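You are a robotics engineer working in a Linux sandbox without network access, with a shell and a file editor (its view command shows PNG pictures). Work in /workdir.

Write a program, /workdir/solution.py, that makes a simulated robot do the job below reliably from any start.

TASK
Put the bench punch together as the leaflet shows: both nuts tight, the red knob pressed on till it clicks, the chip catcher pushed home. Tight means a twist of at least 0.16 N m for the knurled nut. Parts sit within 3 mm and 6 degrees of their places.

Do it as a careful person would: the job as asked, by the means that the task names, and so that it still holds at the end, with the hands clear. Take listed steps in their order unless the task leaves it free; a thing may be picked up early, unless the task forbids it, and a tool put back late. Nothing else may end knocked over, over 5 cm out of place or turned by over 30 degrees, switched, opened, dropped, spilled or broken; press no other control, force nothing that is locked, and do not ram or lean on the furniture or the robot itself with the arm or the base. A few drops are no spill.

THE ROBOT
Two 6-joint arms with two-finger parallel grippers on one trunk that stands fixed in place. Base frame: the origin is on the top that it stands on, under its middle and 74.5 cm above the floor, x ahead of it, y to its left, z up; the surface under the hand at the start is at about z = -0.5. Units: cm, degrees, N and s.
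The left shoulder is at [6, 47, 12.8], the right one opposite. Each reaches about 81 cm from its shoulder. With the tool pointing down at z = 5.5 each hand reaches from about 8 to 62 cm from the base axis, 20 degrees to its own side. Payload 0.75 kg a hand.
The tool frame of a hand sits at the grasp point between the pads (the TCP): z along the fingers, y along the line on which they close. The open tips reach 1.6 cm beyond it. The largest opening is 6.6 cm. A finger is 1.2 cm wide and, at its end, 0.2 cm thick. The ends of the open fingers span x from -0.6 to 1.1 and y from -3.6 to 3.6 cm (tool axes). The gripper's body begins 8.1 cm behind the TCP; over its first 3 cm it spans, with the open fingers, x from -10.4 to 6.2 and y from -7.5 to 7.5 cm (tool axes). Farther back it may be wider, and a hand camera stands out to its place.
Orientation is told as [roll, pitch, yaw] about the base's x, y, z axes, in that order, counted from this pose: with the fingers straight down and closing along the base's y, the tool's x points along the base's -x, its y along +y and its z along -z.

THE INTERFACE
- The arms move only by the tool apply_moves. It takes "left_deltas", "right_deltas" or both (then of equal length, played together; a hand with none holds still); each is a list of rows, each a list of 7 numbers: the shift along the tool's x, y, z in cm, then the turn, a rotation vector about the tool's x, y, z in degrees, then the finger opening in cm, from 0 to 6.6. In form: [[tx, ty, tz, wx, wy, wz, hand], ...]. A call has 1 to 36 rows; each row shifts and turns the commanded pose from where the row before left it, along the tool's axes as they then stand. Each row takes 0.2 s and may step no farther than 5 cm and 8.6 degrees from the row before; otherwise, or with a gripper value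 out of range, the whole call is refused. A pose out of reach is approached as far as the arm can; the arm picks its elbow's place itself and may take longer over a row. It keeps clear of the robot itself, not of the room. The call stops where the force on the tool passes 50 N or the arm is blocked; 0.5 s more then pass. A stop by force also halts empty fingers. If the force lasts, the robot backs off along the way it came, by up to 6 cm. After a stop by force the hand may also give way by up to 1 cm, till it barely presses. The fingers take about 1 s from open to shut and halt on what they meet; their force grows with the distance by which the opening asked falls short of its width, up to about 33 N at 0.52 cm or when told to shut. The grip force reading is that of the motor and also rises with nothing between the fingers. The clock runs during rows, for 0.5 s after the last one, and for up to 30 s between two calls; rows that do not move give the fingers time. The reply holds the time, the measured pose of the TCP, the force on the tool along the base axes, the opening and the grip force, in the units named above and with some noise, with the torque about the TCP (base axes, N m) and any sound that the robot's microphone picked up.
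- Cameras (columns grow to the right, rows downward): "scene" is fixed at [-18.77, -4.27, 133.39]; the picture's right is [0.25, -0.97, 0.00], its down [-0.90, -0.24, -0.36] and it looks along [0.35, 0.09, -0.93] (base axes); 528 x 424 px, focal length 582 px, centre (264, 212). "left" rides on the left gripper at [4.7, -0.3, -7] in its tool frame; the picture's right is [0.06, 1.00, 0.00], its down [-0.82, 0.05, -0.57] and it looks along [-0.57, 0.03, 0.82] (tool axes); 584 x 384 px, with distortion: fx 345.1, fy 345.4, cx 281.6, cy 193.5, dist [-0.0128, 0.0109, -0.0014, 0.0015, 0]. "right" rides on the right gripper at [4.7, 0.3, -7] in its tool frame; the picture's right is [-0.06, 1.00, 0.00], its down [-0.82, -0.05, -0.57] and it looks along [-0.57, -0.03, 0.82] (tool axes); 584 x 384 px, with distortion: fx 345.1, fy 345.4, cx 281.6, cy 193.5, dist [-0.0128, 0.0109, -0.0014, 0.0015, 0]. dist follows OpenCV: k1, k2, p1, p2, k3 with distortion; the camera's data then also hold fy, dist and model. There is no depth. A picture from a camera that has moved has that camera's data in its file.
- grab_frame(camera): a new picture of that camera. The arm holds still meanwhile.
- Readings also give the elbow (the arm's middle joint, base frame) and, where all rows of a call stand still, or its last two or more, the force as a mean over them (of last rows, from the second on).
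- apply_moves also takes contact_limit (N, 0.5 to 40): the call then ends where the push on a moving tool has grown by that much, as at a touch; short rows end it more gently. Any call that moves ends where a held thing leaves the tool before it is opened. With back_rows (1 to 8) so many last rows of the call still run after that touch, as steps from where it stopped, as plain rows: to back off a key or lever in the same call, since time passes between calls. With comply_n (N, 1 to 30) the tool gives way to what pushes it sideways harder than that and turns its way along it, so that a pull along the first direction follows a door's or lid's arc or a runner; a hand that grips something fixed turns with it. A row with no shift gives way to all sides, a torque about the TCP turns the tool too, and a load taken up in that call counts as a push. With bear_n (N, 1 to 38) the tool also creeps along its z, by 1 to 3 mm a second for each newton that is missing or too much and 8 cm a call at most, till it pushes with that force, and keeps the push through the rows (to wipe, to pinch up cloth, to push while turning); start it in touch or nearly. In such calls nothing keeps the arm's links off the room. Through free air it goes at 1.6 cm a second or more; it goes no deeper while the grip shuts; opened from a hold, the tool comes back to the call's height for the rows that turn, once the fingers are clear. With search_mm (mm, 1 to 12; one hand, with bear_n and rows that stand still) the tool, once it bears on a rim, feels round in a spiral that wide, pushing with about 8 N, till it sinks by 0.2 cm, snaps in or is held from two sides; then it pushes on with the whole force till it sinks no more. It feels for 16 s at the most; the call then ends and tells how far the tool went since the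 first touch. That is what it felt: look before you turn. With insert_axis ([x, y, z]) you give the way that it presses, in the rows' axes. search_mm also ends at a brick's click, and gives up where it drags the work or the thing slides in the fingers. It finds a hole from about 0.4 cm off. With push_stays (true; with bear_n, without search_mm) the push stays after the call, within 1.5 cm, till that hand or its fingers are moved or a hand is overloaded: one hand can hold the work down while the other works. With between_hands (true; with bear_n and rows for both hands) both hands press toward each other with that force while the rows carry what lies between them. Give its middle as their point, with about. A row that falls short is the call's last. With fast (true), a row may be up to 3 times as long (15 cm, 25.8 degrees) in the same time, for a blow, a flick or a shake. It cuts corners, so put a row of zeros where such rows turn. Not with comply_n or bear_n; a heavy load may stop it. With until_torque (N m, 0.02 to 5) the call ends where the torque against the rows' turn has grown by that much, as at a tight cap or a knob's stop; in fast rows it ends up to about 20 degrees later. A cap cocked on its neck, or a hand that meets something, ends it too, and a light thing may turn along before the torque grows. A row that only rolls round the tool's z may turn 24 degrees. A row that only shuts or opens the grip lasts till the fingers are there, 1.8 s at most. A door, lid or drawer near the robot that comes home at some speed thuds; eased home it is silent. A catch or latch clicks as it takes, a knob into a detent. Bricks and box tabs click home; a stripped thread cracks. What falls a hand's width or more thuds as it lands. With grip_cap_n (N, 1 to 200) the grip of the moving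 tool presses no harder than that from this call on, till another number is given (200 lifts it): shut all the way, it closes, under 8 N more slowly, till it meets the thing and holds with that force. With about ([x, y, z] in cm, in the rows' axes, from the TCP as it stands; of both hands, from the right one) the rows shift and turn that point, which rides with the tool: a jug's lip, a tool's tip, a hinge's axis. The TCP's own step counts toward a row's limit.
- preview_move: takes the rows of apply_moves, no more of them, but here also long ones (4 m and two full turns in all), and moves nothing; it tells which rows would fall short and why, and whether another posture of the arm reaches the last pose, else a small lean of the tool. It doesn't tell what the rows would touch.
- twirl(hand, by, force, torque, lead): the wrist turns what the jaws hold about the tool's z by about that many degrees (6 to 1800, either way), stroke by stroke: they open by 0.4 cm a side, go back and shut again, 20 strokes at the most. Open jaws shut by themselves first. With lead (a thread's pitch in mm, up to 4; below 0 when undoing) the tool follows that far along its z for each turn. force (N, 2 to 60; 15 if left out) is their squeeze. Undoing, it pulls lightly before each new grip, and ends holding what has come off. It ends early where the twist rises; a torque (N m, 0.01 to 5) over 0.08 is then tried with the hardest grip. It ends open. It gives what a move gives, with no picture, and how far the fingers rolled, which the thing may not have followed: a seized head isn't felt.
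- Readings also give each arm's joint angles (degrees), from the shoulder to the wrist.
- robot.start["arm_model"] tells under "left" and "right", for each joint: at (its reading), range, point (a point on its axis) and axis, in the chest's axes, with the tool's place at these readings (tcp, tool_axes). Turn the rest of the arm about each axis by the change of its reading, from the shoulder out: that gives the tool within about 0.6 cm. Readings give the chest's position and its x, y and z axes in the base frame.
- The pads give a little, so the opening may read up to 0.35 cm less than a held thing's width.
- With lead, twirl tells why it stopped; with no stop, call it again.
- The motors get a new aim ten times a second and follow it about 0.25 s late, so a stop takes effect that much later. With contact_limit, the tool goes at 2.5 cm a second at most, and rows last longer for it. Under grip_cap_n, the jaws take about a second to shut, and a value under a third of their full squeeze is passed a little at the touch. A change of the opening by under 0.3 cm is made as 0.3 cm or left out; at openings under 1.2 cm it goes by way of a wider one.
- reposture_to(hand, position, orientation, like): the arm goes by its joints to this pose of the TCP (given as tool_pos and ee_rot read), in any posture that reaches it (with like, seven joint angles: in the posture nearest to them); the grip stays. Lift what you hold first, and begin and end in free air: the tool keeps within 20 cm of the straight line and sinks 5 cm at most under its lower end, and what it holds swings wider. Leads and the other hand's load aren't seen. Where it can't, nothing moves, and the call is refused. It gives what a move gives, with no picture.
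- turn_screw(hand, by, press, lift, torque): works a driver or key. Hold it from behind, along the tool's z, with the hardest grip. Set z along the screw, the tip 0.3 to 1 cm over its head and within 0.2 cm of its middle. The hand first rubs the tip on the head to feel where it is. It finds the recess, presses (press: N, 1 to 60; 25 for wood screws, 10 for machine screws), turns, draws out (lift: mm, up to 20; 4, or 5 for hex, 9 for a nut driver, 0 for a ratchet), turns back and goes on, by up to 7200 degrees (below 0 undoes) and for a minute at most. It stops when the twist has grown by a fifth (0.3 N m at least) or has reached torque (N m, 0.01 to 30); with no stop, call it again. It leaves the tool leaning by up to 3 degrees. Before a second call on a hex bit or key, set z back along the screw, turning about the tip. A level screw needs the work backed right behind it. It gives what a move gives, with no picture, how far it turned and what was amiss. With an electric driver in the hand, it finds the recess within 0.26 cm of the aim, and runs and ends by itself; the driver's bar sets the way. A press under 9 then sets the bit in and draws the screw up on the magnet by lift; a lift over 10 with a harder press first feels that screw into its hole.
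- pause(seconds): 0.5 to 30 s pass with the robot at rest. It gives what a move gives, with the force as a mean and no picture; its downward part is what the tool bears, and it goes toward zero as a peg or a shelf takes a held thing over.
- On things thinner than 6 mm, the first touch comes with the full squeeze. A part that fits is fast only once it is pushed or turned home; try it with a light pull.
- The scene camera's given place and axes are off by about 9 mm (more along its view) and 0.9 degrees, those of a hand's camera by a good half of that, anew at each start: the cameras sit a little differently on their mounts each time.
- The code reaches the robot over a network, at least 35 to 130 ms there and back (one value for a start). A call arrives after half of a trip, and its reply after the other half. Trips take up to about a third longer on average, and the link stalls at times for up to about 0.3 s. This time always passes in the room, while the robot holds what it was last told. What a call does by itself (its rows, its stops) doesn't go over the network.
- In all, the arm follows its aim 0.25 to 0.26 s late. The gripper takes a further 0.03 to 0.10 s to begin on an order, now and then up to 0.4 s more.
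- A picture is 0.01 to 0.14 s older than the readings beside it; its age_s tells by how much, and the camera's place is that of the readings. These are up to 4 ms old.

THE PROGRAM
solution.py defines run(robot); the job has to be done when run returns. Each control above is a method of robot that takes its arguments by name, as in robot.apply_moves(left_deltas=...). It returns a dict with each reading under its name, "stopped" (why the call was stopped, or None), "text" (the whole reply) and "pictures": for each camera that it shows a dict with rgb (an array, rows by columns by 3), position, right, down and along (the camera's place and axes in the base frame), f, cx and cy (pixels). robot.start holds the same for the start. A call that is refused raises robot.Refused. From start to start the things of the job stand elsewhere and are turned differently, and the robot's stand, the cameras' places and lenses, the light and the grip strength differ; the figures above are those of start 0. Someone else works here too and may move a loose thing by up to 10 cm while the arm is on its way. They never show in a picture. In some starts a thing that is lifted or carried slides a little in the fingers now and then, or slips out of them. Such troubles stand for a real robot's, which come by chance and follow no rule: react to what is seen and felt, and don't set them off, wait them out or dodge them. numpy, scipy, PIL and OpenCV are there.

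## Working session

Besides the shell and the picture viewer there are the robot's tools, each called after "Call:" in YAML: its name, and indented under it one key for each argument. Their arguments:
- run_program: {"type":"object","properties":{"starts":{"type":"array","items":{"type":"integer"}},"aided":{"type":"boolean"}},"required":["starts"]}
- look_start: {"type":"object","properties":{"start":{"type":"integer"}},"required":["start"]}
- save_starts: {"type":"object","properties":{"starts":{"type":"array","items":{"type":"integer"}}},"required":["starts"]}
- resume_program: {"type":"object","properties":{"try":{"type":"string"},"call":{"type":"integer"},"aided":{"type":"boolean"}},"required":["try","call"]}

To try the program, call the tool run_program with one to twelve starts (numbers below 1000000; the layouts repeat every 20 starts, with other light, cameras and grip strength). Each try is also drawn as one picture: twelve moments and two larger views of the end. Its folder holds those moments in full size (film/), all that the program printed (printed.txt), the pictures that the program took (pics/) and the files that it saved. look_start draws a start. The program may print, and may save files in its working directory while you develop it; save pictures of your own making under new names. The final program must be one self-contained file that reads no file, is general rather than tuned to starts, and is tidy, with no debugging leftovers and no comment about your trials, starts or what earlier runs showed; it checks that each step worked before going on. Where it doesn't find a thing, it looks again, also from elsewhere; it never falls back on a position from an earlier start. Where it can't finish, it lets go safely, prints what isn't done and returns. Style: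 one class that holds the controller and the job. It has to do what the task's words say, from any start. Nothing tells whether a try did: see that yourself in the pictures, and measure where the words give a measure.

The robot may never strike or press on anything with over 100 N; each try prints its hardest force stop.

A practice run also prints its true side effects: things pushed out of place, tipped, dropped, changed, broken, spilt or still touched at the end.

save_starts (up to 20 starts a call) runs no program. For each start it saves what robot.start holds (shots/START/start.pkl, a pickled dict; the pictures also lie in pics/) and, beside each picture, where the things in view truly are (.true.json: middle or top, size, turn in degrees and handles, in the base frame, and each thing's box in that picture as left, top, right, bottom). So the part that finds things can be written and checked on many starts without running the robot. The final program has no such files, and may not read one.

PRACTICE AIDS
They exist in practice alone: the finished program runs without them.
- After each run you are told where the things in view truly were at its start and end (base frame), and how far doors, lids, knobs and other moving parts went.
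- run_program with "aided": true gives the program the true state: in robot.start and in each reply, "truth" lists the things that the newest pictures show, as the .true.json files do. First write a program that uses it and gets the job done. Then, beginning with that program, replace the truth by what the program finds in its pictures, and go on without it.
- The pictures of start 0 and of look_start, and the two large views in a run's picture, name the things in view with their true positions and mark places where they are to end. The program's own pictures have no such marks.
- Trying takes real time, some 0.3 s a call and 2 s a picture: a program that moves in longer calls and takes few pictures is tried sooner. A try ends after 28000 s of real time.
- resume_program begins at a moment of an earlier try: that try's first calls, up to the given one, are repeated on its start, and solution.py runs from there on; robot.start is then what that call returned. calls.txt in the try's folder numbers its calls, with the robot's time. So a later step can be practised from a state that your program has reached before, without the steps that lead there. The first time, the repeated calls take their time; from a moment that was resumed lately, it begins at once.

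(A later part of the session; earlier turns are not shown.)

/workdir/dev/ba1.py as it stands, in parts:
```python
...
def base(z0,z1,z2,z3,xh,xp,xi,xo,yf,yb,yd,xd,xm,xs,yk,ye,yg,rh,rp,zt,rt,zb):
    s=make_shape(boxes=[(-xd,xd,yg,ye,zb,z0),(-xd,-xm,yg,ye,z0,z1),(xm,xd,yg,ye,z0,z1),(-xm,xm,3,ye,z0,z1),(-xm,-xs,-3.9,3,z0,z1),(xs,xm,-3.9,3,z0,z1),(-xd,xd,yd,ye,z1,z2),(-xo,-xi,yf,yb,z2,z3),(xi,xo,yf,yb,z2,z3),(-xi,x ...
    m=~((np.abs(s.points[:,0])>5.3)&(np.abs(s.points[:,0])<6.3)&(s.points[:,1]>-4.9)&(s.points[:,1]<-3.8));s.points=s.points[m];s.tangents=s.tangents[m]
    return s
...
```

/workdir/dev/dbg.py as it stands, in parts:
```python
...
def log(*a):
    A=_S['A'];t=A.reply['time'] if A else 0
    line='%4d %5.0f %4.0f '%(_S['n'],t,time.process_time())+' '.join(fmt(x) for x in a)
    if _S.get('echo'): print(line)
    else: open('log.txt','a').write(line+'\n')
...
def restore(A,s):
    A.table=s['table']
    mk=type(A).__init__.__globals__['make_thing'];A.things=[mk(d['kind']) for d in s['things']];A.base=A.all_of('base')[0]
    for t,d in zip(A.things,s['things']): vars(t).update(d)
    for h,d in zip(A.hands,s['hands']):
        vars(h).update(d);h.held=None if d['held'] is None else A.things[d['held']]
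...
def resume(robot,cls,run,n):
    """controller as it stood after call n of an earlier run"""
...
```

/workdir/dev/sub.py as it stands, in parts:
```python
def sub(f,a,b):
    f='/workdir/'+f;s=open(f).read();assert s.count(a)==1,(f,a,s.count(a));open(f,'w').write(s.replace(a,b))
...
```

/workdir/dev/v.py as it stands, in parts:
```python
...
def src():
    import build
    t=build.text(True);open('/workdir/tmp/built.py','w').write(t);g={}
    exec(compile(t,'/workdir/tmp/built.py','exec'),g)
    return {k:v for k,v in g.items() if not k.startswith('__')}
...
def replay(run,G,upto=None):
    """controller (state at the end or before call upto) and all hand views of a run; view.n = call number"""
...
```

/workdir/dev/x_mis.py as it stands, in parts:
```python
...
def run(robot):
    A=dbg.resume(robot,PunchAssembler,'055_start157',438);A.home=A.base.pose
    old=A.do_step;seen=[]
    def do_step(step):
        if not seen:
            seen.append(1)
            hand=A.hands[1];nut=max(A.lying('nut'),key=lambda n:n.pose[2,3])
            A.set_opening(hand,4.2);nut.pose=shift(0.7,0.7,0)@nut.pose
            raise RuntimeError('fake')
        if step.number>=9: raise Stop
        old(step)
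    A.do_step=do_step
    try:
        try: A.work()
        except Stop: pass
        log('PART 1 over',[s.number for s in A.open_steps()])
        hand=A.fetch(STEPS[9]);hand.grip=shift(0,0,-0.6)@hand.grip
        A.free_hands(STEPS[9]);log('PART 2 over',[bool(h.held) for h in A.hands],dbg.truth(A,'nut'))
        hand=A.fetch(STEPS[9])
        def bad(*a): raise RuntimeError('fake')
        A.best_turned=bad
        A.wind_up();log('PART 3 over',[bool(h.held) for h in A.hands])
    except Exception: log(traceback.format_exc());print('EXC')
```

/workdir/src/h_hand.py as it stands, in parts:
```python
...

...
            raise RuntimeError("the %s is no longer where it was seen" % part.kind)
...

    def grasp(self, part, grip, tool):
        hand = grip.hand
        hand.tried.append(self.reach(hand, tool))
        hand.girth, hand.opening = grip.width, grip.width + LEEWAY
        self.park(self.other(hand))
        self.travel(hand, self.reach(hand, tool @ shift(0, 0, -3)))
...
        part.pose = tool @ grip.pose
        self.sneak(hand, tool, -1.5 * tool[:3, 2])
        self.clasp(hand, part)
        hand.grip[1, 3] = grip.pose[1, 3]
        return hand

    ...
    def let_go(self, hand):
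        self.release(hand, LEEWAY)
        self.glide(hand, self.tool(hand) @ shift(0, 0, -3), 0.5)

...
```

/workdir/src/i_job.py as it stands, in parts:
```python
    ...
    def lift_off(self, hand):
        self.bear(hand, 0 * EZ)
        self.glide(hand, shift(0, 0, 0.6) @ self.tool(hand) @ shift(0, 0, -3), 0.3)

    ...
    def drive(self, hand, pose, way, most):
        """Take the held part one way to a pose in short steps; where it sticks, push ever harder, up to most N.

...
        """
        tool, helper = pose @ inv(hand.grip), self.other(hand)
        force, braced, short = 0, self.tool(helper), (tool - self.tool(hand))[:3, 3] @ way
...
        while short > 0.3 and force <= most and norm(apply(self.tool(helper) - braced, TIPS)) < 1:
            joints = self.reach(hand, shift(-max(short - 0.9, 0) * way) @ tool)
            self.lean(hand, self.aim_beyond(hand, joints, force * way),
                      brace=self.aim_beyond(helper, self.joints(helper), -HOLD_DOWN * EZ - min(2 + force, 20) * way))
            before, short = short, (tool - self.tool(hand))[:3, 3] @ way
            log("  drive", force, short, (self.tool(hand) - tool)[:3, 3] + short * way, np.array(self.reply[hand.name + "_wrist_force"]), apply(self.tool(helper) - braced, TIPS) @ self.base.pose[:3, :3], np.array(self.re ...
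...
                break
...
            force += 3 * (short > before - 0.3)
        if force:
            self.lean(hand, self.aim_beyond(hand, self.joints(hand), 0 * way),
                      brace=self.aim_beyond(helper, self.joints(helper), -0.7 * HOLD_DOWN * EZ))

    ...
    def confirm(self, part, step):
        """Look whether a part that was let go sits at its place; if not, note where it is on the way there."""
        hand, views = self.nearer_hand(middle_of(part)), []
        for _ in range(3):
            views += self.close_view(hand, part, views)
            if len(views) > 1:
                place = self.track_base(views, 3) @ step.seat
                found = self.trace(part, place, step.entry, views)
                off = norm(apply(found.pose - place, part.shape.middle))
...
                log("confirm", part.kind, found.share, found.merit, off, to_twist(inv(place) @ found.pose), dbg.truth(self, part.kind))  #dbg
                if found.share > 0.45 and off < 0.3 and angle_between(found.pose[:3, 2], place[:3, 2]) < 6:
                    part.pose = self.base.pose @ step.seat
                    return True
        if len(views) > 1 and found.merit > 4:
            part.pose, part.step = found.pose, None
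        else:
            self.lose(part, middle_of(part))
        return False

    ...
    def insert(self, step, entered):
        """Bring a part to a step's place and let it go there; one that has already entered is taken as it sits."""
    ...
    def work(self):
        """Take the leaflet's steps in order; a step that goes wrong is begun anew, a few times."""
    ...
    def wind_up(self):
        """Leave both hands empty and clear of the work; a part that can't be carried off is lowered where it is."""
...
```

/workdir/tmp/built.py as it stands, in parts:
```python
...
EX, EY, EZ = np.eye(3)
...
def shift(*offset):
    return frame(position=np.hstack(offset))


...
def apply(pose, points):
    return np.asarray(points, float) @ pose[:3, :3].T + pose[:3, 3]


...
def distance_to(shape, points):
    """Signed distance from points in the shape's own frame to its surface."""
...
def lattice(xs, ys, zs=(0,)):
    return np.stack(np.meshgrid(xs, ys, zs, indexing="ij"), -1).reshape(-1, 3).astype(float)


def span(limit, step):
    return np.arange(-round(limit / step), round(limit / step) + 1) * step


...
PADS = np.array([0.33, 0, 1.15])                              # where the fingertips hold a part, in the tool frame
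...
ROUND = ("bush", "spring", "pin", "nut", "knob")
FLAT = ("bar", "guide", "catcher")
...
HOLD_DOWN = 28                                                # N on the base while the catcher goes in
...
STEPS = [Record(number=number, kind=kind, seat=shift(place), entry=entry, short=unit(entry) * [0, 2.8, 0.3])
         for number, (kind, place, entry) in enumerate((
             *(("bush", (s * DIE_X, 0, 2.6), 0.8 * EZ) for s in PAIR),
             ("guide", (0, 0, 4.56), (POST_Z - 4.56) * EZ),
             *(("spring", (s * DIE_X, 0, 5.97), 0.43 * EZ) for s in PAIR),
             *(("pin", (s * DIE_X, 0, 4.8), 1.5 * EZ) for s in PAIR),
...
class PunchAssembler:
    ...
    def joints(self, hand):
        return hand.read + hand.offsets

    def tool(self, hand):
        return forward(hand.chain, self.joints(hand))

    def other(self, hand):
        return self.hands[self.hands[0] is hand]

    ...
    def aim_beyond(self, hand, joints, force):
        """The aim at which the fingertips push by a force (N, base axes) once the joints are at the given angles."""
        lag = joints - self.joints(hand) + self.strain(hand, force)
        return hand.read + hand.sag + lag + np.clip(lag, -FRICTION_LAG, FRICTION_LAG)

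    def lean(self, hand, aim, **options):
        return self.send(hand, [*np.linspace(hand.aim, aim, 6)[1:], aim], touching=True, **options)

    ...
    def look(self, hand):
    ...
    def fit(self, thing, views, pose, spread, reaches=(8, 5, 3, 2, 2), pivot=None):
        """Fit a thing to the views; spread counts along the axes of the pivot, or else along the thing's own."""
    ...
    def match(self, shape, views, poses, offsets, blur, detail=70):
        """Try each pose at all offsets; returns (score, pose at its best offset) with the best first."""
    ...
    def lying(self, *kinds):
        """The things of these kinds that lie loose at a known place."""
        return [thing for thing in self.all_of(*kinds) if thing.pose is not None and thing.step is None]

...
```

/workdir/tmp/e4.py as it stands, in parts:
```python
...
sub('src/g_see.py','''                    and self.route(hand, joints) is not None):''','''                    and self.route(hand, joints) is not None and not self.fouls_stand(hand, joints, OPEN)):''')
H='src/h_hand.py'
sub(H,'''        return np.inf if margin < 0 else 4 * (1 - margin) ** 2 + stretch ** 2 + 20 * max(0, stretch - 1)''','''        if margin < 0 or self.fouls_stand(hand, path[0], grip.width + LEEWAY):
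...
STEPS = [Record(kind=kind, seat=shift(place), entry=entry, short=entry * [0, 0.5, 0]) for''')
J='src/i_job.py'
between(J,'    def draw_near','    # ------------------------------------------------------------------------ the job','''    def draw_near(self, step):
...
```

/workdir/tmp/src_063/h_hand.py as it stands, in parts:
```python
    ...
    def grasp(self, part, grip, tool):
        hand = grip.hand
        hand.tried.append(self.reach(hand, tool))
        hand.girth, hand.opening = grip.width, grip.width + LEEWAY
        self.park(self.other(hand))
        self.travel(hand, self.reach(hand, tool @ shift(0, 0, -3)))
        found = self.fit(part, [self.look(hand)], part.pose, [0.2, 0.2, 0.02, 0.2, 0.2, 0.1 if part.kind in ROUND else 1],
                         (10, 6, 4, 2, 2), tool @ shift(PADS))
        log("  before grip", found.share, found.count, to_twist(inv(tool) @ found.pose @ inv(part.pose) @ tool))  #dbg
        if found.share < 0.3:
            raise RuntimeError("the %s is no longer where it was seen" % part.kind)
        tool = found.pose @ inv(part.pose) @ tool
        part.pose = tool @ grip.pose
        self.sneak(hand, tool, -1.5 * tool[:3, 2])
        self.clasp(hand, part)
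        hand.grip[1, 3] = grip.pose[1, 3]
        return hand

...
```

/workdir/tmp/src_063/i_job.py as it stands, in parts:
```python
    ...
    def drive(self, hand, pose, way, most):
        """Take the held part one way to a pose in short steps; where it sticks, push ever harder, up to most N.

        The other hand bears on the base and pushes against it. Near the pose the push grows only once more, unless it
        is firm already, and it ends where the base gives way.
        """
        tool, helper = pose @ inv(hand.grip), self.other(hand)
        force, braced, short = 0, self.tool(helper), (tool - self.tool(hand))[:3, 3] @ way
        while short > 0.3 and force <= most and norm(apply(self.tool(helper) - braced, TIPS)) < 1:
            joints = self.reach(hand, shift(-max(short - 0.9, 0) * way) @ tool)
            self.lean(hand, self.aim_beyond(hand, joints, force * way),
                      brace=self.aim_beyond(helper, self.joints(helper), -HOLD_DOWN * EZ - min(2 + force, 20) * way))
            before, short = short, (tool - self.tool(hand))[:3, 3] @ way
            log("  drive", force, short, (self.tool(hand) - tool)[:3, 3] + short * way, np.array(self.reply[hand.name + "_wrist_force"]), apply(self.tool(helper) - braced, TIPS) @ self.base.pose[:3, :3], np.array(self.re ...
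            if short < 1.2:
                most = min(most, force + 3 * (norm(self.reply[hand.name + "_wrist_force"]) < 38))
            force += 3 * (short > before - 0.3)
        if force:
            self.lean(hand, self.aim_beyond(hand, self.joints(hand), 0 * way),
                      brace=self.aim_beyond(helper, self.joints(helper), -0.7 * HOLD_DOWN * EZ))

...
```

```bash
cd /workdir && python3 - <<'E'
import sys;sys.path.insert(0,'dev')
from sub import sub
sub('src/h_hand.py','''    def grasp(self, part, grip, tool):
''','''    def last_look(self, hand, part, tool):
        """The pose of a part as seen by the hand that is about to take it; the two arms differ by some millimetres."""
        views, spread = [self.look(hand)], [0.2, 0.2, 0.02, 0.2, 0.2, 0.1 if part.kind in ROUND else 1]
        (_, guess), = self.match(part.shape, views, [part.pose], lattice(span(1.2, 0.1), span(1.2, 0.1)), 3, 150)
        stayed, moved = [self.fit(part, views, pose, spread, (10, 6, 4, 2, 2), tool @ shift(PADS))
                         for pose in (part.pose, guess)]
        log("  before grip", stayed.share, moved.share, (stayed.pose - part.pose)[:3, 3], (moved.pose - part.pose)[:3, 3])  #dbg
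        if stayed.share < 0.4 and moved.share > 0.5 and moved.merit > 3:
            return moved.pose
        if stayed.share < 0.3:
            raise RuntimeError("the %s is no longer where it was seen" % part.kind)
        return stayed.pose

    def grasp(self, part, grip, tool):
''')
s=open('src/h_hand.py').read();a=s.index("        found = self.fit(part, [self.look(hand)], part.pose, [0.2, 0.2, 0.02");b=s.index("        part.pose = tool @ grip.pose")
open('src/h_hand.py','w').write(s[:a]+"        tool = self.last_look(hand, part, tool) @ inv(part.pose) @ tool\n"+s[b:])
f='src/i_job.py'
sub(f,'''Near the pose the push grows only once more, unless it
        is firm already, and it ends where the base gives way.''','''Once the part has moved up to near the pose, the push
        grows only once more, unless it is firm already, and it ends where the base gives way.''')
sub(f,'''        while short > 0.3 and force <= most and''','''        near = min(short - 0.6, 1.2)
        while short > 0.3 and force <= most and''')
sub(f,'''            if short < 1.2:
                most = min(most, force + 3 * (norm(self.reply[hand.name + "_wrist_force"]) < 38))
''','''            if short < 1.2 and norm(self.reply[hand.name + "_wrist_force"]) > 38:
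                break
            most = min(most, force + 3) if short < near else most
''')
sub(f,'''                off = norm(apply(found.pose - place, part.shape.middle))
''','''                off = norm(apply(found.pose - place, part.shape.middle))
                if part.kind == "catcher":
                    off = max(off, *apply(place - found.pose, part.shape.points) @ place[:3, 1] + 0.05)
''')
E
cd dev && cat > t_last.py <<'E'
from v import *
import dbg
G=src();globals().update(G)
for run,ns in (('060_start198',(717,736,763,778)),('055_start142',(198,)),('055_start149',(196,)),('055_start158',(692,795)),('060_start185',(71,)),('060_start195',(737,)),('055_start157',(720,)),('055_start141',(913,))):
    A,V,C=replay(run,G)
    for n in ns:
        dbg.restore(A,pickle.loads(V.idx[n][0]['state']));v=V[n];h=v.hand;tool=A.tool(h)@shift(0,0,3);A.look=lambda h:v
        p=min(A.lying(*ROUND,*FLAT),key=lambda p:distance_to(p.shape,apply(inv(p.pose)@tool,PADS[None])).min())
        print(run,n,p.kind,end=' ')
        try: A.last_look(h,p,tool)
        except RuntimeError as e: print('      ->',e)
E
python3 t_last.py; cd ..; cat > dev/x_c.py <<'E'
import traceback
def run(robot):
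    r,n=('060_start190',987) if robot.start['time']>2150 else ('052_start122',N122)
    A=dbg.resume(robot,PunchAssembler,r,n);A.home=A.base.pose
    try:
        h=[h for h in A.hands if h.held][0];o=A.other(h)
        A.lean(h,A.aim_beyond(h,A.joints(h),0*EZ),brace=A.aim_beyond(o,A.joints(o),-0.7*HOLD_DOWN*EZ))
        A.lift_off(o);p=h.held;A.let_go(h)
        if A.confirm(p,STEPS[11]): log('accepted at once')
        A.work();A.wind_up()
    except Exception: log(traceback.format_exc());print('EXC')
E
tail -22 runs/052_start122/log.txt | cut -c1-170
```

```text
060_start198 717 catcher    0     0    1   before grip 0.25 0.23 [0.10 -0.36 -0.21] [-0.73 -1.21 -0.06]
      -> the catcher is no longer where it was seen
060_start198 736 catcher    0     0    1   before grip 0.46 0.45 [-0.11 -0.17 -0.13] [-0.16 -0.54 -0.03]
060_start198 763 catcher    0     0    1   before grip 0.29 0.37 [0.13 -0.31 -0.14] [0.81 -0.67 0.01]
      -> the catcher is no longer where it was seen
060_start198 778 catcher    0     0    1   before grip 0.53 0.43 [0.21 -0.30 -0.17] [0.68 -0.55 0.00]
055_start142 198 spring    0     0    1   before grip 0.07 0.22 [0.09 0.04 0.01] [-0.99 -1.01 -0.02]
      -> the spring is no longer where it was seen
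055_start149 196 bush    0     0    1   before grip 0.07 0.09 [-0.10 0.22 -0.01] [-0.13 0.41 0.00]
      -> the bush is no longer where it was seen
055_start158 692 knob    0     0    1   before grip 0.14 0.11 [0.09 -0.04 0.03] [-0.27 -0.57 0.00]
      -> the knob is no longer where it was seen
055_start158 795 catcher    0     0    2   before grip 0.48 0.37 [0.11 -0.39 -0.22] [-0.05 -1.03 -0.02]
060_start185 71 bush    0     0    2   before grip 0.07 0.10 [-0.04 -0.05 -0.00] [-0.79 0.50 -0.00]
      -> the bush is no longer where it was seen
060_start195 737 catcher    0     0    2   before grip 0.33 0.33 [0.05 -0.07 -0.02] [0.05 -0.07 -0.02]
055_start157 720 catcher    0     0    2   before grip 0.36 0.55 [0.06 -0.24 0.01] [0.21 -0.44 0.00]
055_start141 913 catcher    0     0    2   before grip 0.40 0.47 [0.12 0.22 0.07] [0.28 0.29 -0.04]
1134  1808  145   drive 18 2.23 [0.02 -0.08 0.05] [-17.60 -12.50 0.80] [0.02 -0.02 -0.00] [14.70 -3.10 28.40]
1135  1808  145   >> apply_moves None stops so far: 4
1135  1809  145   drive 18 0.77 [0.02 -0.08 0.03] [-15.50 -10.10 -0.50] [0.02 -0.03 -0.00] [14.50 -2.40 27.60]
1136  1809  145   >> apply_moves None stops so far: 4
1136  1811  145   drive 18 0.74 [0.01 -0.06 0.04] [-18.90 -7.10 0.40] [0.02 -0.03 -0.00] [13.80 -2.10 27.30]
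1137  1811  145   >> apply_moves None stops so far: 4
1137  1813  145   drive 21 0.72 [0.01 -0.05 0.04] [-18.70 -7.10 1.10] [0.02 -0.03 -0.00] [14.00 -2.60 27.30]
1138  1813  145   >> apply_moves None stops so far: 4
1139  1815  145   slid [0.17 0.05 0.07 0.31 -0.29 0.43] TRUE [0.04 -2.38 1.60]t1 y-75 base [0.09 -0.13 -0.02]
1140  1815  145   >> apply_moves None stops so far: 4
1140  1817  145   bear [0.00 0.00 0.00] [1.80 2.70 0.60] [-0.00 0.01 0.02]
1141  1817  145   >> apply_moves None stops so far: 4
1142  1820  145   >> apply_moves None stops so far: 4
1143  1821  145   >> apply_moves None stops so far: 4
1144  1823  145   >> apply_moves None stops so far: 4
1145  1829  145   >> apply_moves None stops so far: 4
1147  1831  145   >> apply_moves None stops so far: 4
1148  1835  146   base 0.77 1466.58 True [0.03 0.13 0.08 0.61 0.05 -0.06]
1148  1835  147   trace 50:0.1 17:0.7 18:0.7 8:0.8 18:0.7
1148  1835  147 confirm catcher 0.73 49.62 0.15 [0.00 -0.15 0.02 0.13 -0.01 1.48] TRUE [0.02 -2.47 1.60]t1 y-75 base [-0.05 -0.13 -0.02]
1148  1835  147 DONE 11 catcher
1149  1835  147   >> apply_moves None stops so far: 4
```

```bash
cd /workdir && ls && cmp solution.py tmp/final_063.py && echo same && wc -l solution.py && diff -r tmp/src_063 src; cat dev/x_c.py; cat build.py
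```

```text
__pycache__
build.py
dev
mont.py
pics
runs
shots
solution.py
src
start0
tmp
same
1996 solution.py
diff -r tmp/src_063/h_hand.py src/h_hand.py
132a133,145
>     def last_look(self, hand, part, tool):
>         """The pose of a part as seen by the hand that is about to take it; the two arms differ by some millimetres."""
>         views, spread = [self.look(hand)], [0.2, 0.2, 0.02, 0.2, 0.2, 0.1 if part.kind in ROUND else 1]
>         (_, guess), = self.match(part.shape, views, [part.pose], lattice(span(1.2, 0.1), span(1.2, 0.1)), 3, 150)
>         stayed, moved = [self.fit(part, views, pose, spread, (10, 6, 4, 2, 2), tool @ shift(PADS))
>                          for pose in (part.pose, guess)]
>         log("  before grip", stayed.share, moved.share, (stayed.pose - part.pose)[:3, 3], (moved.pose - part.pose)[:3, 3])  #dbg
>         if stayed.share < 0.4 and moved.share > 0.5 and moved.merit > 3:
>             return moved.pose
>         if stayed.share < 0.3:
>             raise RuntimeError("the %s is no longer where it was seen" % part.kind)
>         return stayed.pose
> 
139,144c152
<         found = self.fit(part, [self.look(hand)], part.pose, [0.2, 0.2, 0.02, 0.2, 0.2, 0.1 if part.kind in ROUND else 1],
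<                          (10, 6, 4, 2, 2), tool @ shift(PADS))
<         log("  before grip", found.share, found.count, to_twist(inv(tool) @ found.pose @ inv(part.pose) @ tool))  #dbg
<         if found.share < 0.3:
<             raise RuntimeError("the %s is no longer where it was seen" % part.kind)
<         tool = found.pose @ inv(part.pose) @ tool
---
>         tool = self.last_look(hand, part, tool) @ inv(part.pose) @ tool
diff -r tmp/src_063/i_job.py src/i_job.py
211,212c211,212
<         The other hand bears on the base and pushes against it. Near the pose the push grows only once more, unless it
<         is firm already, and it ends where the base gives way.
---
>         The other hand bears on the base and pushes against it. Once the part has moved up to near the pose, the push
>         grows only once more, unless it is firm already, and it ends where the base gives way.
215a216
>         near = min(short - 0.6, 1.2)
222,223c223,225
<             if short < 1.2:
<                 most = min(most, force + 3 * (norm(self.reply[hand.name + "_wrist_force"]) < 38))
---
>             if short < 1.2 and norm(self.reply[hand.name + "_wrist_force"]) > 38:
>                 break
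>             most = min(most, force + 3) if short < near else most
281a284,285
>                 if part.kind == "catcher":
>                     off = max(off, *apply(place - found.pose, part.shape.points) @ place[:3, 1] + 0.05)
import traceback
def run(robot):
    r,n=('060_start190',987) if robot.start['time']>2150 else ('052_start122',N122)
    A=dbg.resume(robot,PunchAssembler,r,n);A.home=A.base.pose
    try:
        h=[h for h in A.hands if h.held][0];o=A.other(h)
        A.lean(h,A.aim_beyond(h,A.joints(h),0*EZ),brace=A.aim_beyond(o,A.joints(o),-0.7*HOLD_DOWN*EZ))
        A.lift_off(o);p=h.held;A.let_go(h)
        if A.confirm(p,STEPS[11]): log('accepted at once')
        A.work();A.wind_up()
    except Exception: log(traceback.format_exc());print('EXC')
"""build.py            -> final solution.py (no debug lines)
   build.py dev [exp]  -> solution.py with logging, run() taken from dev/<exp>.py"""
import sys,glob
def text(dev):
    s=''.join(open(f).read() for f in sorted(glob.glob('/workdir/src/*.py')))
    if dev: return "import os,sys;os.environ['OPENBLAS_NUM_THREADS']='1';sys.path.insert(0,'/workdir/dev');import dbg;from dbg import log;"+s
    return ''.join(l for l in s.splitlines(True) if not l.rstrip().endswith('#dbg'))
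if __name__=='__main__':
    dev=len(sys.argv)>1
    s=text(dev)
    if dev: s+='\n\n'+open('/workdir/dev/%s.py'%(sys.argv[2] if len(sys.argv)>2 else 'x_full')).read()
    compile(s,'solution.py','exec');open('/workdir/solution.py','w').write(s);print(len(s.splitlines()),'lines')
```

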